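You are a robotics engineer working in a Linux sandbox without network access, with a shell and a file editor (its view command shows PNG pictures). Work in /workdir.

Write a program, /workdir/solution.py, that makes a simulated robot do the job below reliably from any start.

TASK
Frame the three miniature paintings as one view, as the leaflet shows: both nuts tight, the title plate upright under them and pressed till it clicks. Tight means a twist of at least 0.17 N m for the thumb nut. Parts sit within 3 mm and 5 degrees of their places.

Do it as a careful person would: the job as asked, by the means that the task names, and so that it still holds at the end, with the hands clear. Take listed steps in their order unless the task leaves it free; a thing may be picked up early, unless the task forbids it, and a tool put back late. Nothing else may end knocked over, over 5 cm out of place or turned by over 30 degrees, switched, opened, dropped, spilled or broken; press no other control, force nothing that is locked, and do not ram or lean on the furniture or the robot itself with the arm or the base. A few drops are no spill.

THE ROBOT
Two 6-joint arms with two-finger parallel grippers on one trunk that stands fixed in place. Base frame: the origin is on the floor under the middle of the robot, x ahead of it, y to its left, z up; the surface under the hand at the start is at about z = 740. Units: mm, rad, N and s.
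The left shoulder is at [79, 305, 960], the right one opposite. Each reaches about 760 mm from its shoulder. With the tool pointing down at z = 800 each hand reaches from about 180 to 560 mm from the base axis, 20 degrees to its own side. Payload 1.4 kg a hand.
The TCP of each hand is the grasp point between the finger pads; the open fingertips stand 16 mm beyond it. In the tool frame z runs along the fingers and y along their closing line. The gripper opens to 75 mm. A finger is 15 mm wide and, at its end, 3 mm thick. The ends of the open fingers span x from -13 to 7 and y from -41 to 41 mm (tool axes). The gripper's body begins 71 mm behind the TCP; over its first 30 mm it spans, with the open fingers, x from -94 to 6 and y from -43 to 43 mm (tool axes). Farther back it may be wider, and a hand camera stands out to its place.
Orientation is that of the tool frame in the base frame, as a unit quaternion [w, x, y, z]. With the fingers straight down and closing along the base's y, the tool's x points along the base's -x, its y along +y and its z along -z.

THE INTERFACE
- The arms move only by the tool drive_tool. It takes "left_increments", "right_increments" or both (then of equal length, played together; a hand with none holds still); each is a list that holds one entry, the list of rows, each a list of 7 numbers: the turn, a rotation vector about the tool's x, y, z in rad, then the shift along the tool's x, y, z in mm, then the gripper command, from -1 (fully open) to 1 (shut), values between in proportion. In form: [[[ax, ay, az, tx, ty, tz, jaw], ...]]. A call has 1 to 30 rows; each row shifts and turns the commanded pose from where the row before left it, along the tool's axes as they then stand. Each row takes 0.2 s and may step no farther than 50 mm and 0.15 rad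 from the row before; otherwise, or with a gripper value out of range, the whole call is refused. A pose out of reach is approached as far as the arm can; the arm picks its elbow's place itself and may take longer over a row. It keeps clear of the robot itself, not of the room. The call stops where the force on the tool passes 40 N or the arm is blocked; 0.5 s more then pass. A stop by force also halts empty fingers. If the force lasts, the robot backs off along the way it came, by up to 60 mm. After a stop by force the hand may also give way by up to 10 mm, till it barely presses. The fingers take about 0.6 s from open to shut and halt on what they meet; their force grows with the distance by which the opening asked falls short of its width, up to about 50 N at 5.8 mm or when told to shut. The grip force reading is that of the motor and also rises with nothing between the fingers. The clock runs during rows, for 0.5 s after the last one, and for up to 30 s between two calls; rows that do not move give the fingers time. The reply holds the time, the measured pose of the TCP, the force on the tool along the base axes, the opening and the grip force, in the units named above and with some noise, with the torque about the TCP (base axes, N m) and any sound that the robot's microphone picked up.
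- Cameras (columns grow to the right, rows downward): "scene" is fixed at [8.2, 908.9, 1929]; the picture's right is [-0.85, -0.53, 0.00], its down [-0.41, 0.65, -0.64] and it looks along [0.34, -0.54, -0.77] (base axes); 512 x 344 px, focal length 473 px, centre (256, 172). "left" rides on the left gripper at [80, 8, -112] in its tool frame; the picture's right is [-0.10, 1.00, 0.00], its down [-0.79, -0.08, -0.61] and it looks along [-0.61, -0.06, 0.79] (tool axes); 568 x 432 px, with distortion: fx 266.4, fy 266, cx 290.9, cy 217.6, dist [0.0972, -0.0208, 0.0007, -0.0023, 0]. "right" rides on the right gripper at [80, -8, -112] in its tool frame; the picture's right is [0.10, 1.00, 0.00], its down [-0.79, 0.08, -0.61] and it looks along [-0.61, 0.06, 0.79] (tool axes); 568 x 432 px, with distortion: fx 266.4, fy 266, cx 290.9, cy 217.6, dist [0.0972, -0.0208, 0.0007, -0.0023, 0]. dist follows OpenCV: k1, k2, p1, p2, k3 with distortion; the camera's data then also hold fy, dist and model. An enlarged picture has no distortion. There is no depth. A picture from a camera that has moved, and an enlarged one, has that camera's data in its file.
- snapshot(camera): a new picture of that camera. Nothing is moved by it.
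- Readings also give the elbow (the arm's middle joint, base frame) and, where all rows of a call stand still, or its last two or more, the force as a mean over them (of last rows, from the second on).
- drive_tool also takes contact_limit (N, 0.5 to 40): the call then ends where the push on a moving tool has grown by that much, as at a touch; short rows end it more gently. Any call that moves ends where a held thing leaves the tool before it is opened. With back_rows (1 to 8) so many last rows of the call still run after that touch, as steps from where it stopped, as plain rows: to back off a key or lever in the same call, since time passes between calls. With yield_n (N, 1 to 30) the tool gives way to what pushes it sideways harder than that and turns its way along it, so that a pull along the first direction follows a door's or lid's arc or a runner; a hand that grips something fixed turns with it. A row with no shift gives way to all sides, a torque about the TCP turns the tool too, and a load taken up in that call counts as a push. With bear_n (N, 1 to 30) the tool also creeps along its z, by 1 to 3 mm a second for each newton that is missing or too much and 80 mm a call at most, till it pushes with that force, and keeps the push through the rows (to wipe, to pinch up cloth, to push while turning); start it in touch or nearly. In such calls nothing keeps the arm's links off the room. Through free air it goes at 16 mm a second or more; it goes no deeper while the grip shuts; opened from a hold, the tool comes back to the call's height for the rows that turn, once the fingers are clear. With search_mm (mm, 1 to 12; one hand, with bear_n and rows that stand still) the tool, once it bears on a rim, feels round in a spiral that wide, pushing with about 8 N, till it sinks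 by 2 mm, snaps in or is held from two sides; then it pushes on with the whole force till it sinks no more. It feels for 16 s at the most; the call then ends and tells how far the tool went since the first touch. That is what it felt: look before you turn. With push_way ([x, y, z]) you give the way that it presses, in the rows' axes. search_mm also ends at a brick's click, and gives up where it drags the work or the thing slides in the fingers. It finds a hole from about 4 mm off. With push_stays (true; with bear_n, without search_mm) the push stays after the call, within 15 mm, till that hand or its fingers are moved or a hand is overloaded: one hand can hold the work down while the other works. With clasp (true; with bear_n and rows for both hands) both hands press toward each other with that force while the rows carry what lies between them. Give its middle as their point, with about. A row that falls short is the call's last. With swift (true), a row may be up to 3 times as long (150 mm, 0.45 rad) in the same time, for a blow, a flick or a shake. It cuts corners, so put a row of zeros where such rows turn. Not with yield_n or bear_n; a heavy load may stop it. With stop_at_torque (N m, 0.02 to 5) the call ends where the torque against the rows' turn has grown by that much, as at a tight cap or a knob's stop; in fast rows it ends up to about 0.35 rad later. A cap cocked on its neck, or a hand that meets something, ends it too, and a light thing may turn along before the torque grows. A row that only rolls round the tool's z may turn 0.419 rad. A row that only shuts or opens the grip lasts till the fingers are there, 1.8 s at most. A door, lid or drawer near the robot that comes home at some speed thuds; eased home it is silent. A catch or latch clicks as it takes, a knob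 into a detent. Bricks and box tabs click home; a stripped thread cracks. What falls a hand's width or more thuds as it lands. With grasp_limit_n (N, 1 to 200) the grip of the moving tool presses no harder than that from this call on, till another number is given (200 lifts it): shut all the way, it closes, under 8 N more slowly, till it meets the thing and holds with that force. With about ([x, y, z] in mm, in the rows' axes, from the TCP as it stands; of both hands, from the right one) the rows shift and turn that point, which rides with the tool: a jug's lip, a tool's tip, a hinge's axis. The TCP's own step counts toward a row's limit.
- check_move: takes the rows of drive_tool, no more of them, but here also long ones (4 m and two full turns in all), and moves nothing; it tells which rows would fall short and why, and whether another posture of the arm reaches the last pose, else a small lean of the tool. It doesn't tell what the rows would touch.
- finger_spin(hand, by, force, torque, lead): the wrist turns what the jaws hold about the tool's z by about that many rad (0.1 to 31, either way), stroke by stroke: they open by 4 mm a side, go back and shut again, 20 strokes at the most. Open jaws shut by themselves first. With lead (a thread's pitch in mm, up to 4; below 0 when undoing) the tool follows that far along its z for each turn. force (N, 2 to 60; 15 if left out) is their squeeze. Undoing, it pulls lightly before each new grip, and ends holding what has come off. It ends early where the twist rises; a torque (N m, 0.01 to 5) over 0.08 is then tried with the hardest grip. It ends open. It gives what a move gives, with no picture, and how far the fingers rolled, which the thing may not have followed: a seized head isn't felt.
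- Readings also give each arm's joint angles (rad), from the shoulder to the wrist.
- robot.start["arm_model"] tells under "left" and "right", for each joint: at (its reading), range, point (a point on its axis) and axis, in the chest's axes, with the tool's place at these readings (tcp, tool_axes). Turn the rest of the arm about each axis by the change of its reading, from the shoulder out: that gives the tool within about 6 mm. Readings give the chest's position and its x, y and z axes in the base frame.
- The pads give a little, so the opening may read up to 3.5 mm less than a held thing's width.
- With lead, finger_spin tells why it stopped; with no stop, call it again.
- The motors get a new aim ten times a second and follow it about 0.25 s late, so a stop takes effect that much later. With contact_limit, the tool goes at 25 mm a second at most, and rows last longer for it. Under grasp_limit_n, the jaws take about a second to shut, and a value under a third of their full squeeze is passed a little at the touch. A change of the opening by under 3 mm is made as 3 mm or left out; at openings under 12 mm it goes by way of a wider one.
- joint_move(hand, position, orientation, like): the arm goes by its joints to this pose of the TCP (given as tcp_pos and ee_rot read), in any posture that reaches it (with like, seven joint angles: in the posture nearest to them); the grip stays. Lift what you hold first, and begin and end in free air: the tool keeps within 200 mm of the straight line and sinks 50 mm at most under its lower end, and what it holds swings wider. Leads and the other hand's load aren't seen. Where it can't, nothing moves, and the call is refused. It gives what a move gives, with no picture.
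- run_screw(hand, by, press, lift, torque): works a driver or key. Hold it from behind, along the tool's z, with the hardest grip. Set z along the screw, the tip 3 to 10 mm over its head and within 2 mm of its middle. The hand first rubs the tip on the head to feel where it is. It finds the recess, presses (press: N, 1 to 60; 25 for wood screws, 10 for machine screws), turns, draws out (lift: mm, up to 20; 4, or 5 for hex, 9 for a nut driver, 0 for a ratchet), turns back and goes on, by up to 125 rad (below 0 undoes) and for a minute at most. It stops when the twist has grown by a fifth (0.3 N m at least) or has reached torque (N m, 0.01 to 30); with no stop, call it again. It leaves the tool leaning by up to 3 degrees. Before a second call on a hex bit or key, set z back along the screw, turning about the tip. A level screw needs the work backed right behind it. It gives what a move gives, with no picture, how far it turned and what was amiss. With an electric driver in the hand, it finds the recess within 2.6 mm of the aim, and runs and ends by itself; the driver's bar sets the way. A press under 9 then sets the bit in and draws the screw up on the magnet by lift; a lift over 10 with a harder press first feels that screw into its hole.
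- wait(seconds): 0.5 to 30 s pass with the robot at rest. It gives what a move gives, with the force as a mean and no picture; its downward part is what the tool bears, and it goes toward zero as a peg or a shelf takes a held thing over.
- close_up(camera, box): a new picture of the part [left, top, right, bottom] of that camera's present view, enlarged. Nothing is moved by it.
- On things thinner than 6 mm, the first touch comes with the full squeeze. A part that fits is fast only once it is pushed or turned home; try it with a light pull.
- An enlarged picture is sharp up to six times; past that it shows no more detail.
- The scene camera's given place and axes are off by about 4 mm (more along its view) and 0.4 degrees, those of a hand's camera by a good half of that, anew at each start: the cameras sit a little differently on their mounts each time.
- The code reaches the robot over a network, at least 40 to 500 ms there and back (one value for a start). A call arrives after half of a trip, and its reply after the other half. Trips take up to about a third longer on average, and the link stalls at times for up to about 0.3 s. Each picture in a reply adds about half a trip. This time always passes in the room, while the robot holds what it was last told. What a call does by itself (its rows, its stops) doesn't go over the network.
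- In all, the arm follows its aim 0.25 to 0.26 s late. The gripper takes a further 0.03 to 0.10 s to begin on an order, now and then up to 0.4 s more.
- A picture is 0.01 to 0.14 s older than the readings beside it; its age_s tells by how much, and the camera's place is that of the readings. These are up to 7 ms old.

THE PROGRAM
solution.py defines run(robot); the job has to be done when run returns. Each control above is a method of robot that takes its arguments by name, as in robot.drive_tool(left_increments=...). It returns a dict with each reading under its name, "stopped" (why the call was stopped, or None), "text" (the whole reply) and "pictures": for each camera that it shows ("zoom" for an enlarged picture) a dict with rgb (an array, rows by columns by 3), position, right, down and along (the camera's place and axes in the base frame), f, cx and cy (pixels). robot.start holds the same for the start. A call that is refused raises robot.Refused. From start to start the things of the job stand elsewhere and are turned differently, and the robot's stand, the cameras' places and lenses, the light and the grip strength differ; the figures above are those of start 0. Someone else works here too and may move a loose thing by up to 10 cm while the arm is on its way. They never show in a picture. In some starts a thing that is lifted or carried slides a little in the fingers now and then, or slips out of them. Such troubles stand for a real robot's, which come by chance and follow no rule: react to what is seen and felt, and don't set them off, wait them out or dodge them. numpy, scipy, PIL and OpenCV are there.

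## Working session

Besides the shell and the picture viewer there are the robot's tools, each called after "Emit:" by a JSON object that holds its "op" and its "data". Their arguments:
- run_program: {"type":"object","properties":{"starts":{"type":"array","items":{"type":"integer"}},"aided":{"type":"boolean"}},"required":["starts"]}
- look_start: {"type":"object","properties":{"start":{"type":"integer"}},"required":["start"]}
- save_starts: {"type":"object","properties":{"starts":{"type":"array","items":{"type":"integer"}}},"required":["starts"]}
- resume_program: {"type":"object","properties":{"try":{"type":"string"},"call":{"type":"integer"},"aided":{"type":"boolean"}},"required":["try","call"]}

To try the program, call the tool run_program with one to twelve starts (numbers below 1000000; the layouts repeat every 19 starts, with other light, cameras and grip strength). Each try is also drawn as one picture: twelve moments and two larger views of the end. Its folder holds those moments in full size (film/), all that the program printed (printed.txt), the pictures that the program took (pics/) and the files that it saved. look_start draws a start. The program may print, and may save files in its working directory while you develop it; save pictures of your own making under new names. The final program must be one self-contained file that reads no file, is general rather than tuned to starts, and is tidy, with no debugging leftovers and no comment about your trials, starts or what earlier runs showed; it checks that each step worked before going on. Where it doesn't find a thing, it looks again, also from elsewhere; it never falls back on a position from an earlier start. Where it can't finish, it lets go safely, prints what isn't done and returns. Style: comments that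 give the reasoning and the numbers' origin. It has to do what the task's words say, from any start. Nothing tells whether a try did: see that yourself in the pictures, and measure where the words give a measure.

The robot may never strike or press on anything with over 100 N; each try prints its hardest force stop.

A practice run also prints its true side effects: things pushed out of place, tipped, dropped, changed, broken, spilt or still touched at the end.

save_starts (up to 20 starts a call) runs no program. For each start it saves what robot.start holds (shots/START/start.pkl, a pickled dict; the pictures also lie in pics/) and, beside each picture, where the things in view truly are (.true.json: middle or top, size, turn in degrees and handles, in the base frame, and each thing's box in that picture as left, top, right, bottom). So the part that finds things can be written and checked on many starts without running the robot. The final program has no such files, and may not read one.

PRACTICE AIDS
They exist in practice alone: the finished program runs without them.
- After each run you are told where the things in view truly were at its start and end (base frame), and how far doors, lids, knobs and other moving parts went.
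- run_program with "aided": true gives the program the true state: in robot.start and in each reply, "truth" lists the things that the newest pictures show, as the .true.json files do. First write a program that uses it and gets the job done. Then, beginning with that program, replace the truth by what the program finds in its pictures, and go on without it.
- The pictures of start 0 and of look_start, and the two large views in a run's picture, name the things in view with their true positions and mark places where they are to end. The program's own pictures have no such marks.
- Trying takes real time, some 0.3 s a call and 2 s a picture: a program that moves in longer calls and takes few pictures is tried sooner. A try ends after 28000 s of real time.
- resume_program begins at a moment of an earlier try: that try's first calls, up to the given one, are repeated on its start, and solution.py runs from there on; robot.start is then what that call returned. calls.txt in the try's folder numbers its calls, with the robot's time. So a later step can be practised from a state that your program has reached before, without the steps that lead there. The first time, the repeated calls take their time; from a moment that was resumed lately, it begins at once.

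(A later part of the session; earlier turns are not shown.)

View /tmp/a.jpg

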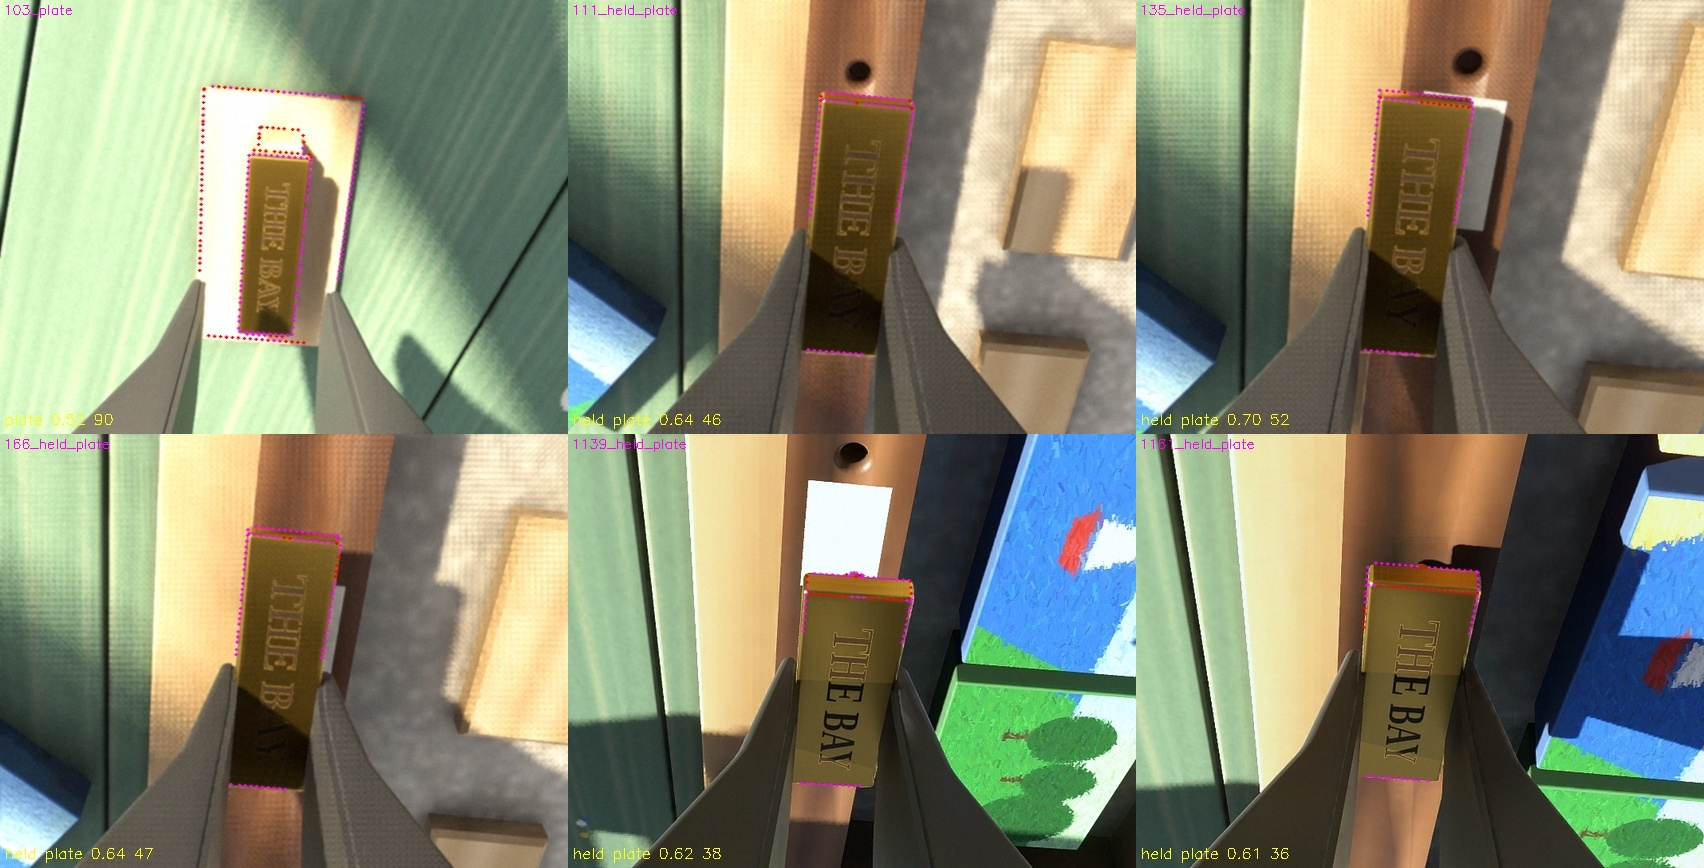

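```bash
cd /workdir && wc -l src/*.py dev/hooks.py exp/*.py && cat src/a_math.py src/b_kin.py
```

```text
    89 src/a_math.py
    68 src/b_kin.py
   285 src/c_vision.py
    76 src/d_shapes.py
   237 src/e_arm.py
    90 src/f_table.py
   150 src/g_things.py
   271 src/h_plan.py
   162 src/i_bench.py
   408 src/j_job.py
    14 src/k_run.py
    78 dev/hooks.py
    15 exp/all.py
    23 exp/dither.py
    29 exp/drag.py
    31 exp/feel.py
    27 exp/feel2.py
    11 exp/frame.py
    31 exp/nut.py
    33 exp/nut2.py
    34 exp/nut3.py
    20 exp/nut4.py
    20 exp/plate.py
    18 exp/probe.py
    21 exp/survey.py
  2241 total
import itertools
import re
from collections import namedtuple

import cv2
import numpy as np
from scipy.spatial import ConvexHull
from scipy.spatial.transform import Rotation

# Units are mm, rad, N and s. Poses are 4x4 matrices; most helpers take stacks of them too.

DEG = np.pi / 180
UP = np.array([0.0, 0.0, 1.0])
DOWN = np.diag([-1.0, 1.0, -1.0, 1.0])  # the tool pointing down and closing along y


def shift(x=0.0, y=0.0, z=0.0):
    x, y, z = np.broadcast_arrays(x, y, z)
    T = np.tile(np.eye(4), x.shape + (1, 1))
    T[..., 0, 3], T[..., 1, 3], T[..., 2, 3] = x, y, z
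    return T


def turn(axis, angle):
    """Rotation about axis 0 (x), 1 (y) or 2 (z)."""
    angle = np.asarray(angle, float)
    T = np.tile(np.eye(4), angle.shape + (1, 1))
    i, j = (axis + 1) % 3, (axis + 2) % 3
    T[..., i, i] = T[..., j, j] = np.cos(angle)
    T[..., j, i] = np.sin(angle)
    T[..., i, j] = -np.sin(angle)
    return T


def inv(T):
    out = np.array(T, float)
    out[..., :3, :3] = np.swapaxes(T[..., :3, :3], -1, -2)
    out[..., :3, 3] = -np.einsum('...ji,...j->...i', T[..., :3, :3], T[..., :3, 3])
    return out


def apply(T, points):
    """Points (n, 3) moved by a pose, or by each of a stack of poses; or one point (3,)."""
    points = np.asarray(points, float)
    if points.ndim == 1:
        return T[..., :3, :3] @ points + T[..., :3, 3]
    return points @ np.swapaxes(T[..., :3, :3], -1, -2) + T[..., None, :3, 3]


def twist(d):
    """The pose of six numbers: a shift and a rotation vector."""
    d = np.asarray(d, float)
    T = shift(d[..., 0], d[..., 1], d[..., 2])
    T[..., :3, :3] = Rotation.from_rotvec(d[..., 3:]).as_matrix()
    return T


def untwist(T):
    return np.concatenate([T[..., :3, 3], Rotation.from_matrix(T[..., :3, :3]).as_rotvec()], -1)


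def length(v):
    return np.linalg.norm(v, axis=-1)


def unit(v):
    return v / (length(v)[..., None] + 1e-12)


def wrap(angle):
    return (angle + np.pi) % (2 * np.pi) - np.pi


def heading(T):
    return np.arctan2(T[..., 1, 0], T[..., 0, 0])


def tilt(T):
    return np.arccos(np.clip(T[..., 2, 2], -1, 1))


def levelled(T):
    """A pose that is nearly flat on the table, laid quite flat on it."""
    return shift(T[0, 3], T[1, 3]) @ turn(2, heading(T)) if T[2, 3] < 4 and tilt(T) < 0.06 else T


def grid(*axes):
    """All combinations of the axes' values, as one flat array for each axis."""
    return [a.ravel() for a in np.meshgrid(*axes, indexing='ij')]
# ---------------------------------------------------------------------------------------------
# The arm's geometry. Link lengths and joint ranges are those of robot.start['arm_model'].
# Joints: base turn, shoulder, elbow, wrist pitch, wrist swing, roll.

UPPER_ARM = 264.0
FOREARM, FOREARM_BEND = np.hypot(245.0, 60.0), np.arctan2(60.0, 245.0)
STRETCH = UPPER_ARM + FOREARM
JOINT_AXES = (2, 1, 1, 1, 0, 2)
JOINT_LOW = np.array([-2.5, -1.53, 0.04, -1.53, -1.53, -2.055])
JOINT_HIGH = np.array([2.5, 2.05, 3.05, 1.53, 1.53, 2.055])
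LINKS = [np.eye(4), shift(20), shift(z=UPPER_ARM) @ turn(1, -np.pi / 2),
         shift(245, 0, 60) @ turn(1, -np.pi / 2), shift(z=-74), np.eye(4)]
FLANGE = shift(-44, 0, -166.3) @ DOWN
STIFFNESS = np.array([80, 80, 80, 10, 10, 10])  # N m to the rad, from how far the joints trail under load
# Rough link masses (joint, centre, kg) of such an arm; they only give the sag its pattern.
MASSES = [(1, (0, 0, 132), 1.47), (2, (122, 0, 55), 0.98), (3, (0, 0, -55), 0.47),
          (4, (0, 0, -30), 0.4), (5, (-10, 0, -80), 0.8)]


def joint_frames(q):
    frames, T = [], np.eye(4)
    for j in range(6):
        T = T @ LINKS[j] @ turn(JOINT_AXES[j], q[..., j])
        frames.append(T)
    return frames


def forward(q):
    """The tool's pose from the foot of the arm."""
    return joint_frames(q)[-1] @ FLANGE


def inverse(T):
    """Joint angles for tool poses from the foot of the arm, and the stretch left (mm)."""
    R = T[..., :3, :3]
    wrist = T[..., :3, 3] - 44 * R[..., 0] - 166.3 * R[..., 2]
    base = np.arctan2(wrist[..., 1], wrist[..., 0])
    local = turn(2, -base) @ T
    swing = np.arcsin(np.clip(local[..., 1, 2], -1, 1))
    pitch = np.arctan2(local[..., 0, 2], -local[..., 2, 2])
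    roll = heading(turn(0, -swing) @ turn(1, pitch) @ local @ DOWN)
    out = length(wrist[..., :2]) - 20 - 74 * np.sin(pitch)
    up = wrist[..., 2] + 74 * np.cos(pitch)
    far = np.hypot(out, up)
    d = np.clip(far, 20, STRETCH - 1e-6)
    rise = np.arccos((UPPER_ARM ** 2 + d * d - FOREARM ** 2) / (2 * UPPER_ARM * d))
    bend = np.arccos((UPPER_ARM ** 2 + FOREARM ** 2 - d * d) / (2 * UPPER_ARM * FOREARM))
    shoulder = np.pi / 2 - np.arctan2(up, out) - rise
    elbow = np.pi - bend + FOREARM_BEND
    q = np.stack([base, shoulder, elbow, np.pi - pitch - shoulder - elbow, swing, roll], -1)
    return q, STRETCH - far


def force_torques(q, point, force):
    """The joint torques (N m) with which a point of the tool exerts a force."""
    place = apply(forward(q), point)
    return np.array([np.cross(T[:3, axis], place - T[:3, 3]) @ force for T, axis in zip(joint_frames(q), JOINT_AXES)]) / 1000


def weight_torques(q):
    """The torque (N m) that the arm's own weight puts on each joint."""
    frames, torques = joint_frames(q), np.zeros(q.shape)
    for link, centre, mass in MASSES:
        place = apply(frames[link], centre)
        for j in range(1, link + 1):
            lever, axis = place - frames[j][..., :3, 3], frames[j][..., :3, JOINT_AXES[j]]
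            torques[..., j] += 9.81e-3 * mass * (lever[..., 0] * axis[..., 1] - lever[..., 1] * axis[..., 0])
    return torques
```

```bash
cd /workdir && cat src/c_vision.py src/d_shapes.py
```

```text
# ---------------------------------------------------------------------------------------------
# Seeing. A thing is a union of convex solids. Its pose is found by laying the edges that it
# should show over the picture and sliding them onto the colour steps that are there.

# Typical colours in even light. Only the direction of a step between two of them is used, in
# log-chroma, which a camera's colour cast and exposure leave alone. None: colour not foreseeable.
PAINTS = dict(table=(112, 160, 135), wood=(228, 197, 145), card=(208, 205, 197), rail=(130, 80, 60),
              brass=(160, 130, 35), steel=(170, 175, 185), white=(235, 235, 235), yellow=(245, 210, 60),
              blue=(50, 110, 210), green=(50, 160, 65), sky=None, hole=None, mirror=None, finger=None)
PAINT = {name: i for i, name in enumerate(PAINTS)}
CHROMA = unit(np.array([[1, -1, 0], [0.5, 0.5, -1]])).T


def log_colour(rgb):
    return np.log(np.asarray(rgb, np.float32) + 20)  # the offset keeps the grain of dark pixels small


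TINT = np.array([log_colour(c) @ CHROMA if c else (np.nan, np.nan) for c in PAINTS.values()])


class Solid:
    """The convex hull of some points. Each edge is kept with the normals of its two faces."""

    def __init__(self, points, paint):
        points = np.array(points, float)
        hull = ConvexHull(points)
        self.paint = paint
        self.points = points[hull.vertices]
        self.planes = hull.equations[np.unique(hull.equations.round(4) + 0.0, axis=0, return_index=True)[1]]
        self.middle = (points.min(0) + points.max(0)) / 2
        self.radius = length(points - self.middle).max()
        found = []
        for i, (corners, beside) in enumerate(zip(hull.simplices, hull.neighbors)):
            for k in range(3):
                a, b = hull.equations[i, :3], hull.equations[beside[k], :3]
                if beside[k] > i and a @ b < 0.9999:
                    found.append([points[corners[k - 1]], points[corners[k - 2]], a, b])
        self.edges = np.array(found).reshape(-1, 4, 3)


def box(x, y, size, low, high, paint, bevel=0.0):
    levels = (low, 0), (high - bevel, 0), (high, bevel)
    return Solid([(x + i * (size[0] / 2 - b), y + j * (size[1] / 2 - b), z)
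                  for z, b in levels for i in (-1, 1) for j in (-1, 1)], paint)


def peg(x, y, width, low, high, paint, bevel=(0.0, 0.0), sides=16):
    levels = (low, 0), (high - bevel[1], 0), (high, bevel[0])
    grow = 2 / (1 + np.cos(np.pi / sides))  # the polygon's mean radius is then the circle's
    return Solid([(x + grow * (width / 2 - b) * np.cos(a), y + grow * (width / 2 - b) * np.sin(a), z)
                  for z, b in levels for a in np.arange(sides) * 2 * np.pi / sides], paint)


def block(low, high):
    """A box to keep clear of: its pose and half its size."""
    return shift(*np.add(low, high) / 2), np.subtract(high, low) / 2


class Shape:
    def __init__(self, solids, blocks=None):
        self.solids = solids
        self.blocks = blocks or [block(s.points.min(0), s.points.max(0)) for s in solids if np.ptp(s.points[:, 2]) > 2]
        self.edges = np.concatenate([s.edges for s in solids])
        points = np.concatenate([s.points for s in solids])
        self.low, self.high = points.min(0), points.max(0)
        self.corners = np.array(list(itertools.product(*zip(self.low, self.high))))


def cast(rays, bodies):
    """Distance, paint, normal and body number of what unit rays from the origin hit first.
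    Behind all bodies lies the table."""
    n = len(rays)
    distance, paint = np.full(n, 1e6), np.full(n, PAINT['table'])
    normal, body = np.zeros((n, 3)), np.full(n, -1)
    for number, (shape, T) in enumerate(bodies):
        origin, ways = inv(T)[:3, 3], rays @ T[:3, :3]
        for solid in shape.solids:
            to = solid.middle - origin
            i = np.flatnonzero(to @ to - (ways @ to) ** 2 < solid.radius ** 2)
            if not len(i):
                continue
            rate = ways[i] @ solid.planes[:, :3].T + 1e-12
            t = -(solid.planes[:, :3] @ origin + solid.planes[:, 3]) / rate
            entries = np.where(rate < 0, t, -1e9)
            face, entry = entries.argmax(1), entries.max(1)
            hit = (entry < np.where(rate > 0, t, 1e9).min(1)) & (entry > 0) & (entry < distance[i])
            i = i[hit]
            distance[i], paint[i], body[i] = entry[hit], PAINT[solid.paint], number
            normal[i] = solid.planes[face[hit], :3] @ T[:3, :3].T
    return distance, paint, normal, body


class View:
    """A picture, the pose of its camera, and a mask of what the gripper hides."""

    def __init__(self, picture):
        self.picture = picture
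        rgb = np.asarray(picture['rgb'])
        self.height, self.width = rgb.shape[:2]
        self.f = picture['f']
        self.image = cv2.GaussianBlur(rgb.astype(np.float32), (0, 0), 0.7)
        self.free = np.ones(rgb.shape[:2], np.float32)
        u, _, v = np.linalg.svd(np.array([picture[k] for k in ('right', 'down', 'along')], float).T)
        self.table_chroma = None
        self.pose = shift(*picture['position'])
        self.pose[:3, :3] = u @ v

    def pixels(self, points):
        """Where points given in the camera's frame lie in the picture."""
        p, z = self.picture, np.maximum(points[..., 2], 1.0)
        x, y = points[..., 0] / z, points[..., 1] / z
        if p.get('dist') is not None:
            k1, k2, p1, p2, k3 = p['dist']
            r = np.minimum(x * x + y * y, 2.5)  # the lens model folds back beyond the picture's corners
            g = 1 + r * (k1 + r * (k2 + r * k3))
            x, y = x * g + 2 * p1 * x * y + p2 * (r + 2 * x * x), y * g + p1 * (r + 2 * y * y) + 2 * p2 * x * y
        return np.stack([p['cx'] + p['f'] * x, p['cy'] + p.get('fy', p['f']) * y], -1) - 0.5

    def project(self, points):
        return self.pixels(apply(inv(self.pose), points))

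    def sample(self, uv, image=None):
        """Values at a table (rows, columns, 2) of pixel places; 0 outside the picture."""
        uv = np.clip(uv, -9, 9999).astype(np.float32)
        return cv2.remap(self.image if image is None else image, uv[..., 0], uv[..., 1], cv2.INTER_LINEAR)

    def shows(self, uv):
        if not uv.size:
            return np.zeros(uv.shape[:-1], bool)
        return self.sample(np.atleast_3d(uv.T).T if uv.ndim < 3 else uv, self.free).reshape(uv.shape[:-1]) > 0.99

    def hide(self, hulls, margin):
        """Masks convex hulls given in the camera's frame, with a margin in pixels."""
        mask = np.zeros(self.free.shape, np.uint8)
        for points in hulls:
            points = (points[:, None] + points).reshape(-1, 3) / 2  # midpoints follow the lens's bend
            uv = np.clip(self.pixels(points[points[:, 2] > 15]), -9000, 9000)
            if len(uv):
                cv2.fillConvexPoly(mask, cv2.convexHull(uv.astype(np.int32)), 1)
        self.free[cv2.distanceTransform(1 - mask, cv2.DIST_L2, 3) <= margin] = 0


class Outline:
    """Points, some `gap` pixels apart, on the edges that a shape shows among other bodies."""

    def __init__(self, view, shape, T, others, gap):
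        bodies = [(s, inv(view.pose) @ M) for s, M in [(shape, T), *others]]
        M = bodies[0][1]
        a, b = apply(M, shape.edges[:, 0]), apply(M, shape.edges[:, 1])
        n1, n2 = shape.edges[:, 2] @ M[:3, :3].T, shape.edges[:, 3] @ M[:3, :3].T
        seen1, seen2 = (a * n1).sum(1) < 0, (a * n2).sum(1) < 0
        keep = (seen1 ^ seen2) | (seen1 & seen2 & ((n1 * n2).sum(1) < 0.5))  # silhouettes and sharp creases
        a, b = a[keep], b[keep]
        nearest = np.maximum(np.minimum(a[:, 2], b[:, 2]), 90)
        counts = np.clip(np.ceil(2 * length(b - a) * view.f / nearest / gap), 1, 600).astype(int)
        edge = np.repeat(np.arange(len(a)), counts)
        step = (b - a)[edge] / counts[edge, None]
        X = a[edge] + step * (np.arange(len(edge)) - (np.cumsum(counts) - counts)[edge] + 0.5)[:, None]
        uv, along = view.pixels(X), view.pixels(X + step / 2) - view.pixels(X - step / 2)
        run = np.cumsum(np.minimum(length(along) / gap * np.where(counts[edge] > 2, 1, 1.5), 1))
        keep = (np.diff(np.floor(run), prepend=0) > 0) & (X[:, 2] > 20)
        keep[keep] = view.shows(uv[keep])
        X, uv, along, step = X[keep], uv[keep], unit(along[keep]), step[keep]
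        across = np.stack([-along[:, 1], along[:, 0]], 1)

        # Two rays, just either side of each point, tell if it is in sight and what meets there.
        ray, far, spread = unit(X), length(X), 1.2 / view.f
        side = unit(np.cross(ray, step))
        side *= spread * np.sign(((view.pixels(X + side) - uv) * across).sum(1))[:, None]
        (da, db), (pa, pb), (na, nb), (ba, bb) = (
            np.split(v, 2) for v in cast(unit(np.concatenate([ray + side, ray - side])), bodies))
        slack = 6 * spread * far + 0.3
        own = ((ba == 0) & (abs(da - far) < slack)) | ((bb == 0) & (abs(db - far) < slack))
        marked = (pa != pb) | ((na * nb).sum(1) < 0.6) | (abs(da - db) > 2 * slack + 2)
        horizon = ((pa == PAINT['sky']) | (pb == PAINT['sky'])) & (ba == bb) & ((na * nb).sum(1) > 0.6)  # not straight
        keep = own & marked & ~horizon & (np.minimum(da, db) > far - slack)
        tint = np.nan_to_num(TINT[pa] - TINT[pb])[keep]
        self.view, self.gap = view, gap
        self.points, self.uv, self.across = apply(inv(M), X[keep]), uv[keep], across[keep]
        self.tint = unit(tint) * (length(tint) > 0.12)[:, None]
        self.weight = np.where(pa == pb, 0.4, 1.0)[keep]  # mere shading is the weaker witness
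        if keep.any():  # and glare on both sides of an edge is next to none
            sides = view.sample(self.uv[:, None] + self.across[:, None] * np.c_[[-2.5, 2.5]])
            self.weight[(np.median(sides, axis=-1) > 247).all(1)] *= 0.2

    def response(self, a, b, which=slice(None)):
        """How much the step from colours b to colours a (points, tries, 3) is the one foreseen."""
        step = log_colour(a) - log_colour(b)
        light, colour = abs(step.mean(-1)), step @ CHROMA.astype(np.float32)
        tint = self.tint[which, None]
        along = (colour * tint).sum(-1)
        # A step in brightness alone, as at a shadow's edge, counts little where a colour step is due.
        return np.where(tint.any(-1), np.maximum(along + np.minimum(0.35 * light, 0.03 + abs(along)), 0),
                        0.6 * np.hypot(light, length(colour)))

    def steps(self, reach):
        """Offsets and strengths (0..1) of the five best colour steps across each point."""
        offsets = np.arange(-reach - 1, reach + 2.0)
        line = self.uv[:, None] + offsets[:, None] * self.across[:, None]
        aside = self.across[:, None, ::-1] * [1, -1] * self.gap / 3
        colours = sum(self.view.sample(line + k * aside) for k in (-1, 0, 1)) / 3
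        free = self.view.shows(line)
        r = self.response(colours[:, 2:], colours[:, :-2]) * (free[:, 2:] & free[:, :-2])
        before, here, after = r[:, :-2], r[:, 1:-1], r[:, 2:]
        strength = np.where((here >= before) & (here > after), here, 0)
        strength = np.maximum(strength - 0.7 * np.median(r, axis=1, keepdims=True), 0)  # less the grain
        place = offsets[2:-2] + 0.5 * (before - after) / np.minimum(before - 2 * here + after, -1e-9)
        best = np.argsort(-strength, 1)[:, :5]
        place, s = np.take_along_axis(place, best, 1), np.take_along_axis(strength, best, 1)
        return place, s * s / (s * s + 0.05 ** 2) * np.sqrt(np.minimum(s / 0.3, 1))

    def jacobian(self, T, pivot):
        """Pixels that each point moves across its edge for a twist of the pivot frame."""
        small = np.array([1e-2] * 3 + [1e-4] * 3)
        moved = inv(self.view.pose) @ pivot @ twist(np.vstack([np.zeros(6), np.diag(small)])) @ inv(pivot) @ T
        uv = self.view.pixels(apply(moved, self.points))
        return ((uv[1:] - uv[0]) * self.across).sum(-1).T / small


class Fit:
    """pose; score, the share of the foreseen edges that are there; support, their number;
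    info, the information that they give on a twist of the pivot frame."""

    def __init__(self, pose, score=0.0, support=0.0, info=None, outlines=(), hits=None):
        self.pose, self.score, self.support, self.info = pose, score, support, info
        self.outlines, self.hits = outlines, hits


def refine(views, shape, T, spread, others=(), pivot=None, start=None, reaches=(12, 6, 3), gap=6):
    """The pose near T that fits best. spread: how far it may be off along the pivot's six axes."""
    pivot = T if pivot is None else pivot
    prior = np.diag(np.asarray(spread, float) ** -2)
    pose = T if start is None else start
    for reach in reaches:
        outlines = [o for o in (Outline(v, shape, pose, others, gap) for v in views) if len(o.uv)]
        if not outlines:
            return Fit(pose)
        so_far = untwist(inv(pivot) @ pose @ inv(T) @ pivot)
        frame = pivot @ twist(so_far)
        J = np.concatenate([o.jacobian(pose, frame) for o in outlines])
        weight = np.concatenate([o.weight for o in outlines])
        place, strength = (np.concatenate(v) for v in zip(*[o.steps(reach + 3) for o in outlines]))
        d = np.zeros(6)
        # Each point is drawn to the steps near it; "near" narrows as the fit settles.
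        for near in np.geomspace(reach / 2, max(reach / 6, 0.6), 6):
            off = place - (J @ d)[:, None]
            pull = strength * np.exp(-0.5 * (off / near) ** 2)
            total = pull.sum(1)
            weighted = J.T * (weight * total / (total + 0.08) / (2 * near) ** 2)
            info = weighted @ J
            d += np.linalg.solve(info + prior, weighted @ ((pull * off).sum(1) / (total + 1e-9)) - prior @ (so_far + d))
        pose = frame @ twist(d) @ inv(frame) @ pose
    hits = (strength * np.exp(-0.5 * (place - (J @ d)[:, None]) ** 2)).max(1)
    return Fit(pose, weight @ hits / weight.sum(), weight @ hits, info, outlines, hits)


def search(view, shape, T, offsets, others=(), pivot=None, keep=3, blur=2.0):
    """The few best, and clearly different, of the poses T moved by twists of the pivot."""
    pivot = T if pivot is None else pivot
    outline = Outline(view, shape, T, others, 10)
    if len(outline.uv) < 5:
        return []
    some = np.linspace(0, len(outline.uv) - 1, min(140, len(outline.uv))).astype(int)
    image = cv2.GaussianBlur(view.image, (0, 0), 0.7 * blur)
    poses = pivot @ twist(offsets) @ inv(pivot) @ T
    across, scores, marks = outline.across[some, None] * blur, [], []
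    for batch in np.array_split(poses, len(poses) // 2000 + 1):
        uv = view.pixels(apply(inv(view.pose) @ batch, outline.points[some])).swapaxes(0, 1)
        a, b = uv + across, uv - across
        r = outline.response(view.sample(a, image), view.sample(b, image), some) * (view.shows(a) & view.shows(b))
        scores.append(outline.weight[some] @ (r / (r + 0.1)))
        marks.append(uv[::len(uv) // 8 + 1])
    scores, marks, best = np.concatenate(scores), np.concatenate(marks, 1), []
    while len(best) < keep and scores.max() > 0:
        k = scores.argmax()
        best.append(poses[k])
        scores[length(marks - marks[:, k:k + 1]).mean(0) < 3 * blur] = 0
    return best


def planar(reach, step, angles=(0.0,)):
    """Twists that cover a square of the xy plane, each with the given turns about z."""
    side = np.arange(-reach, reach + 1e-6, step)
    x, y, angle = grid(side, side, angles)
    return np.stack([x, y, 0 * x, 0 * x, 0 * x, angle], -1)
# ---------------------------------------------------------------------------------------------
# The things, as measured in close pictures. Each has its origin in the middle of its underside.

# The board's x runs from the left painting to the right one, its y from the title to the sky.
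BOARD_TOP, SEAT = 14.0, 14.8  # the board's edge, and the level at which parts lie on it
STUD_X, STUD_TOP, DOWEL_Y, DOWEL_TOP = 140.0, 47.6, 54.0, 37.0
BLOCK_X, BLOCK_TOP = 76.0, 22.3


def board_shape():
    solids = [box(0, 0, (341.7, 169.9), 0, 5.7, 'wood', 0.5), box(0, 0, (302, 130), 5.7, BOARD_TOP, 'card')]
    solids += [box(k * BLOCK_X, 0, (49.2, 29.2), BOARD_TOP, BLOCK_TOP, 'wood', 1.5) for k in (-1, 0, 1)]
    for i in (-1, 1):
        solids.append(peg(i * STUD_X, 0, 5.4, BOARD_TOP, STUD_TOP, 'brass', (1, 2)))
        for j in (-1, 1):
            solids += [peg(i * STUD_X, j * DOWEL_Y, 7.6, BOARD_TOP, DOWEL_TOP, 'wood', (1.1, 2.5)),
                       box(i * 159.3, j * 58.2, (15.6, 46), 5.7, 12.3, 'wood', 0.5),
                       box(i * 136.3, j * 73.3, (30, 15.6), 5.7, 12.3, 'wood', 0.5),
                       peg(i * 159, j * 73, 6, 12.3, 12.8, 'steel')]
    return Shape(solids, [block((-171, -85, 0), (171, 85, BOARD_TOP))] +
                 [block(s.points.min(0), s.points.max(0)) for s in solids if s.points[:, 2].max() > BOARD_TOP])


BOARD = board_shape()

RAIL_WIDTH, RAIL_HEIGHT, LAP = 22.0, 20.0, 10.0


def hole(x, width, z):
    return peg(x, 0, width, z - 0.5, z + 0.05, 'hole')


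def long_rail(marked):
    solids = [box(0, 0, (302, RAIL_WIDTH), 0, LAP, 'rail'), box(0, 0, (258, RAIL_WIDTH), LAP, RAIL_HEIGHT, 'rail')]
    solids += [hole(i * STUD_X, 9, LAP) for i in (-1, 1)]
    if marked:
        solids += [box(0, 0, (24, 15), 19.5, RAIL_HEIGHT + 0.1, 'white')] + [hole(x, 5, RAIL_HEIGHT) for x in (-17, 17)]
    return Shape(solids)


PLAIN_RAIL, MARKED_RAIL = long_rail(False), long_rail(True)
SHORT_RAIL = Shape([box(0, 0, (130, RAIL_WIDTH), LAP, RAIL_HEIGHT, 'rail'), box(0, 0, (86, RAIL_WIDTH), 0, LAP, 'rail'),
                    hole(0, 6.8, RAIL_HEIGHT)] + [hole(j * DOWEL_Y, 9, RAIL_HEIGHT) for j in (-1, 1)])
# The green painting's sky has the table's hue, so only brightness marks its edges.
PAINTINGS = {paint: Shape([box(0, 0, (70, 50), 0, 16, paint)] + [box(0, 18, (70, 14), 15.9, 16.05, 'sky')] * (paint == 'green'))
             for paint in ('yellow', 'blue', 'green')}
NUT = Shape([peg(0, 0, 23.3, 3.4, 13.95, 'brass', (0.7, 1.6), 24), peg(0, 0, 21.9, 13, 14, 'mirror', sides=24),
             peg(0, 0, 12, 0, 3.4, 'brass'), hole(0, 6.7, 14)])
THREAD, PITCH = 6.0, 1.0  # a nut drops onto its stud until it is this far from the rail
# The plate shares its rest's frame, so that its pins end 10 mm over its origin.
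REST = Shape([box(0, 0, (70, 40), 0, 4.3, 'wood', 0.5), box(0, 0, (54, 10.8), 4.3, 16, 'wood', 0.5)])
PLATE = Shape([box(0, 0, (47.9, 14.8), 16, 20, 'brass')] + [peg(x, 0, 4, 10, 16, 'brass') for x in (-17, 17)])
PLATE_ON_REST = Shape(REST.solids + PLATE.solids[:1])
# The thick strokes of the plate's lettering, THE BAY: x and y of both ends.
TITLE = [(-15.2, -2.5, -15.2, 2.5), (-17, 2.5, -13.4, 2.5), (-11, -2.5, -11, 2.5), (-7.2, -2.5, -7.2, 2.5),
         (-4.5, -2.5, -4.5, 2.5), (2.8, -2.5, 2.8, 2.5), (5.6, 2, 6, -2), (10, 2.2, 12, -2.5),
         (13.3, 2.5, 15, -0.3), (15, -0.3, 15, -2.5)]
# The leaflet stands like a tent; its origin is in the middle of its front foot.
LEAFLET = Shape([Solid([(i * 211.5, y, z) for i in (-1, 1) for y, z in ((0, 0), (0, 2), (149, 262), (200, 0))], 'card')],
                [(turn(0, -30 * DEG) @ shift(0, 85, 151), np.array([215, 88, 154]))])
# The shelf that carries the arms, in the base frame, with the 30 mm around it that the robot keeps free.
SHELF = Shape([box(-45, 0, (420, 900), 822, 925, 'steel')] + [box(59, y, (130, 130), 905, 1010, 'steel') for y in (-305, 305)])

# A finger's sections from its tip back, in the tool's frame: z, x from, x to, y from, y to
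# (y from the pad's face outward).
FINGER = [(16, -4.7, 7.2, 0, 2.85), (-6, -29.9, 7, 1.75, 6.9), (-45, -66.1, 7, 4.6, 33.2), (-64, -92, 7, 4.6, 33.2)]


def finger_hulls(opening):
    """Three hulls for each finger, the two tips first."""
    return [np.array([(x, side * (opening / 2 + y), z) for z, back, front, inner, outer in FINGER[k:k + 2]
                      for x in (back, front) for y in (inner, outer)])
            for k in range(len(FINGER) - 1) for side in (-1, 1)]


GRIPPER_BODY = np.array(list(itertools.product((-94, 7), (-66, 66), (-59, -112))), float)
```

```bash
cd /workdir && cat src/e_arm.py
```

```text
# ---------------------------------------------------------------------------------------------
# An arm, with a model of how its readings differ from the truth. The world frame is the
# board's: its origin on the table under the board's middle, x to the right, y away from the robot.

TABLE_HEIGHT = 740.0
OFFSETS, SAG, FOOT, MOUNT = slice(0, 6), slice(6, 12), slice(12, 18), slice(18, 24)
# Expected size of the errors. The joints' zero points are off, most at the wrist; joints sag
# (rad per N m); the foot's place is free, as the board defines the frame; the camera sits off.
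ERROR_MEAN = np.r_[np.zeros(6), np.array([0, 0.03, 0.03, 0.3, 0.55, 0]) * DEG, np.zeros(12)]
ERROR_SPREAD = np.r_[np.array([0.3, 0.8, 0.8, 3, 3, 3]) * DEG, np.array([1e-3, 0.06, 0.06, 0.25, 0.3, 1e-3]) * DEG,
                     50, 50, 25, 0.3 * DEG, 0.9 * DEG, 5 * DEG, 2.4, 2.4, 2.4, [0.25 * DEG] * 3]
UNEXPLAINED = np.diag([0.5] * 3 + [0.12 * DEG] * 3) ** 2  # what such a model leaves over, at the tool


class Arm:
    def __init__(self, robot, name):
        self.robot, self.name = robot, name
        start = robot.start
        model = start['arm_model'][name]
        chest = np.array(start['chest position']).round()
        self.foot = shift(*(chest + np.r_[model['point'][0][:2], model['point'][1][2]]))
        self.stand = turn(2, np.pi / 2) @ shift(-500, 0, -TABLE_HEIGHT) @ self.foot  # until the board is found
        self.outward = np.sign(self.foot[1, 3])
        self.take(start)
        self.aim = self.foot @ forward(self.q)  # the commanded pose, from which the rows count
        self.jaw = 75.0
        self.bias = np.zeros(6)  # what the joints are told beyond their aim, against friction and sag
        self.load = None  # the thing in the fingers and the grasp, as last seen
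        self.taken = None  # the grasp as it was at first
        self.mount = inv(self.aim) @ View(start['pictures'][name]).pose
        self.errors = ERROR_MEAN.copy()
        self.prior_mean, self.prior_info = ERROR_MEAN.copy(), np.diag(ERROR_SPREAD ** -2)
        self.sightings = []
        self.lens = self.view(start['pictures'][name])  # the plain view, with the open fingers masked
        self.parked = False

    # ----- readings and the error model

    def take(self, reply):
        a, s = reply[self.name + '_joint angles'], -self.outward
        self.q = np.array([s * a[0], a[1], a[3], a[4], s * (np.pi / 2 - a[5]), -s * a[6]])
        self.opening = reply[self.name + '_opening']
        self.reply = reply

    def tool_at(self, q, errors=None):
        e = self.errors if errors is None else errors
        return self.stand @ twist(e[FOOT]) @ forward(q + e[OFFSETS] + e[SAG] * weight_torques(q))

    def camera_in_tool(self, errors=None):
        return twist((self.errors if errors is None else errors)[MOUNT]) @ self.mount

    @property
    def pose(self):
        return self.tool_at(self.q)

    @property
    def base(self):
        return self.stand @ twist(self.errors[FOOT])

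    def joints(self, T):
        """The readings at which the tool is truly at T, or as near as the joints allow."""
        true = inverse(inv(self.base) @ T)[0]
        q = true - self.errors[OFFSETS] - self.errors[SAG] * weight_torques(true)
        q[..., 2] = np.maximum(q[..., 2], FOREARM_BEND + 0.03)  # a straight elbow is singular
        return np.clip(q, JOINT_LOW, JOINT_HIGH)

    def room(self, T):
        """How far poses are from the arm's limits: mm of stretch, a degree of a joint counting as 2."""
        q, stretch = inverse(inv(self.base) @ T)
        margin = np.minimum(*[np.minimum(v - JOINT_LOW, JOINT_HIGH - v) for v in (q, q - self.errors[OFFSETS])])
        return np.minimum(stretch, 2 * margin.min(-1) / DEG)

    def learn(self, view, fit, pivot):
        """Takes in a fit of the board, which truly lies at the origin, and refits the model."""
        info = np.linalg.inv(np.linalg.inv(fit.info + 1e-4 * np.eye(6)) + UNEXPLAINED)
        self.sightings.append((view.q, inv(fit.pose) @ view.pose, inv(view.pose) @ pivot, np.linalg.cholesky(info)))
        q, cameras, pivots, roots = (np.array(v) for v in zip(*self.sightings))

        def misfit(e):
            off = untwist(inv(cameras @ pivots) @ self.tool_at(q, e) @ self.camera_in_tool(e) @ pivots)
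            return np.einsum('nij,ni->nj', roots, off)

        for turn_number in range(4):
            r = misfit(self.errors)
            J = np.stack([misfit(self.errors + d) - r for d in np.diag(ERROR_SPREAD * 1e-4)], -1) / (ERROR_SPREAD * 1e-4)
            # From the second round on, a sighting that disagrees with the rest counts for little.
            trust = 1 / (1 + (turn_number > 0) * (r * r).sum(1) / 30)
            self.errors = self.errors - np.linalg.solve(
                np.einsum('n,nia,nib->ab', trust, J, J) + self.prior_info,
                np.einsum('n,nia,ni->a', trust, J, r) + self.prior_info @ (self.errors - self.prior_mean))
        self.misfit = length(misfit(self.errors))

    def fit_fingers(self, view):
        """Measures how the camera sits on the gripper from where the open fingers show."""
        fingers, tool = Shape([Solid(h, 'finger') for h in finger_hulls(view.opening)[:4]]), self.tool_at(view.q)
        fits = [refine([view], fingers, tool, ERROR_SPREAD[MOUNT], start=guess, reaches=(10, 6, 4, 3))
                for guess in search(view, fingers, tool, planar(9, 0.5), keep=2, blur=3)]
        fit = max(fits, key=lambda f: f.score, default=Fit(tool))
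        show_fit(fit, 'fingers')  #dev
        if fit.score < 0.25:
            return False
        self.errors[MOUNT] = self.prior_mean[MOUNT] = untwist(inv(fit.pose) @ tool)
        known = np.linalg.inv(fit.info + self.prior_info[MOUNT, MOUNT]) + np.diag([0.4] * 3 + [0] * 3) ** 2
        self.prior_info[MOUNT, MOUNT] = np.linalg.inv(known)
        return True

    # ----- pictures

    def place(self, view):
        view.pose = self.tool_at(view.q) @ self.camera_in_tool()
        return view

    def view(self, picture, masked=True):
        view = View(picture)
        self.q = view.q = inverse(inv(self.foot) @ view.pose @ inv(self.mount))[0]
        view.arm, view.opening = self, self.opening
        if masked:
            to_camera = inv(self.camera_in_tool())
            view.hide([apply(to_camera, h) for h in finger_hulls(self.opening) + [GRIPPER_BODY]], 2 + view.f / 90)
        note_view(view)  #dev
        return self.place(view)

    def snapshot(self):
        return self.view(self.robot.snapshot(camera=self.name)['pictures'][self.name])

    def close_up(self, points, most=4.0, masked=True):
        """An enlarged picture of the part of the view that holds these points."""
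        size = np.array([self.lens.width, self.lens.height], float)
        uv = np.clip(self.lens.pixels(apply(inv(self.pose @ self.camera_in_tool()), points)), 0, size)
        half = size / 2 * np.clip(((np.ptp(uv, axis=0) + 24) / size).max(), 1 / most, 0.8)
        middle = np.clip((uv.min(0) + uv.max(0)) / 2, half, size - half)
        reply = self.robot.close_up(camera=self.name, box=np.r_[middle - half, middle + half].tolist())
        return self.view(reply['pictures']['zoom'], masked)

    # ----- motion

    def send(self, aims, jaws=None, **options):
        """Drives through commanded poses, one to a row. Returns why it stopped early, or None."""
        jaws = np.full(len(aims), self.jaw) if jaws is None else jaws
        self.parked = False
        aims = np.concatenate([[self.aim], aims])
        steps = untwist(inv(aims[:-1]) @ aims[1:])
        size = np.maximum(length(steps[:, :3]) / 49, length(steps[:, 3:]) / 0.147)  # in a row's limits
        counts = (size / (3 if options.get('swift') else 1) + 1).astype(int)
        aims = np.concatenate([a @ twist(np.arange(1, n + 1)[:, None] / n * step) for a, step, n in zip(aims, steps, counts)])
        jaws = np.repeat(jaws, counts)
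        for i in range(0, len(aims), 30):
            part = aims[i:i + 30]
            steps = untwist(inv(np.concatenate([[self.aim], part[:-1]])) @ part)
            rows = np.c_[steps[:, 3:], steps[:, :3], 1 - np.clip(jaws[i:i + 30], 0, 75) / 37.5]
            self.take(self.robot.drive_tool(**{self.name + '_increments': [rows.tolist()]}, **options))
            self.aim, self.jaw = part[-1], jaws[i:i + 30][-1]
            note_call(self, rows, options)  #dev
            short = re.search(r'out of reach.*short by ([\d.]+) mm', self.reply['text'])
            trouble = self.reply['stopped'] or (short and float(short[1]) > 4 and short[0])
            if trouble:  # the next rows then count from where the arm got to
                self.aim, self.bias = self.foot @ forward(self.q), np.zeros(6)
                return trouble
        return None

    def follow(self, path, speed=40.0, jaw=None, rest=0, **options):
        """Drives through a list of joint readings, `speed` mm a row at most, easing in and out."""
        path = np.vstack([inverse(inv(self.foot) @ self.aim)[0], path])
        path = np.vstack([np.linspace(a, b, int(abs(b - a).max() / 0.03) + 1, endpoint=False)
                          for a, b in zip(path, path[1:])] + [path[-1]])
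        poses = forward(path)
        steps = untwist(inv(poses[:-1]) @ poses[1:])
        # 350 mm to the radian keeps a row's turn under the limit of 0.15 rad at any speed used.
        way = np.r_[0, np.cumsum(np.maximum(length(steps[:, :3]), 350 * length(steps[:, 3:])) + 1e-9)]
        count = int(way[-1] / speed + 0.999) + 2 * (way[-1] > speed)
        pace = np.minimum(np.minimum(np.arange(count) + 1, count - np.arange(count)), 3) if count else np.ones(1)
        marks = np.r_[np.cumsum(pace) / pace.sum() * way[-1], [way[-1]] * rest]
        aims = self.foot @ forward(np.stack([np.interp(marks, way, v) for v in path.T], -1))
        return self.send(aims, None if jaw is None else np.full(len(aims), float(jaw)), **options)

    @property
    def target(self):
        """The true pose that the arm was last sent to."""
        return self.tool_at(inverse(inv(self.foot) @ self.aim)[0] - self.bias)

    def within_reach(self, T):
        """Poses that are too far out, drawn in toward the arm's foot."""
        for _ in range(2):
            short = np.maximum(3 - inverse(inv(self.base) @ T)[1], 0)
            way = unit((self.base[:3, 3] - T[..., :3, 3]) * [1, 1, 0]) * short[..., None]
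            T = shift(way[..., 0], way[..., 1]) @ T
        return T

    def glide(self, *poses, speed=12.0, **options):
        """Moves in straight lines through true poses."""
        path = [a @ twist(np.linspace(0, 1, 9)[1:, None] * untwist(inv(a) @ b)) for a, b in zip((self.target,) + poses, poses)]
        return self.follow(self.joints(np.concatenate(path)) + self.bias, speed, **options)

    def steer(self, poses, **options):
        """Drives through true poses, one to a row."""
        return self.send(self.foot @ forward(self.joints(poses.reshape(-1, 4, 4)) + self.bias), **options)

    def miss(self, T, points):
        """How far points of the tool are from where they are at T: the most sideways, and each in height."""
        off = apply(self.pose, points) - apply(T, points)
        return length(off[:, :2]).max(), off[:, 2]

    def miss_by(self, change):
        return length((forward(self.q + change) - forward(self.q))[:3, 3])

    def arrive(self, T, within, points=((0, 0, 10),), tries=4):
        """Comes down to T until these points of the tool are within so much, sideways and in height.
        Joints stick and then jump, so small nudges do not work. Coming down anew each time, they
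        trail alike each time, and a further descent has none of them to turn round."""
        for attempt in range(tries):
            if self.glide(shift(z=10) @ T, T, speed=5):
                return False
            aside, up = self.miss(T, points)
            say('arrive', (apply(self.pose, points) - apply(T, points)).mean(0), '%.1f' % aside)  #dev
            if aside < within[0] and abs(up.mean()) < within[1]:
                return True
            if attempt + 1 < tries:
                self.bias = self.bias + (0.7 if attempt else 1) * (self.joints(T) - self.q)
                self.bias /= max(abs(self.bias).max() / (6 * DEG), self.miss_by(self.bias) / 14, 1)  # in case it is blocked
        return False

    def push(self, T, force, point=(0, 0, 10), sway=0.0):
        """Pushes straight down with a point of a tool that is held up at T, swaying by so many mm.
        Merely aiming lower would push outward, too, by half as much and more, and that jams."""
        q, angle = self.joints(T), np.arange(12) * np.pi / 3
        lean = force_torques(q, point, self.base[:3, :3].T @ -UP * force) / STIFFNESS
        circle = shift(sway * np.cos(angle), sway * np.sin(angle)) @ T @ turn(2, sway / 250 * np.cos(angle * 1.5))
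        path = np.vstack([q + lean / 2] + [self.joints(circle) + lean] * (sway > 0) + [q + lean] * 2)
        return self.send(self.foot @ forward(path + self.bias))

    def relax(self):
        """Stops pushing, so that the hand stays where it is when it lets go."""
        self.follow([self.q + self.bias / 2])

    def grip(self, opening, **options):
        """Opens or shuts the fingers; a row that does only this lasts until they are there."""
        self.send(self.aim[None], np.array([float(opening)]), **options)
```

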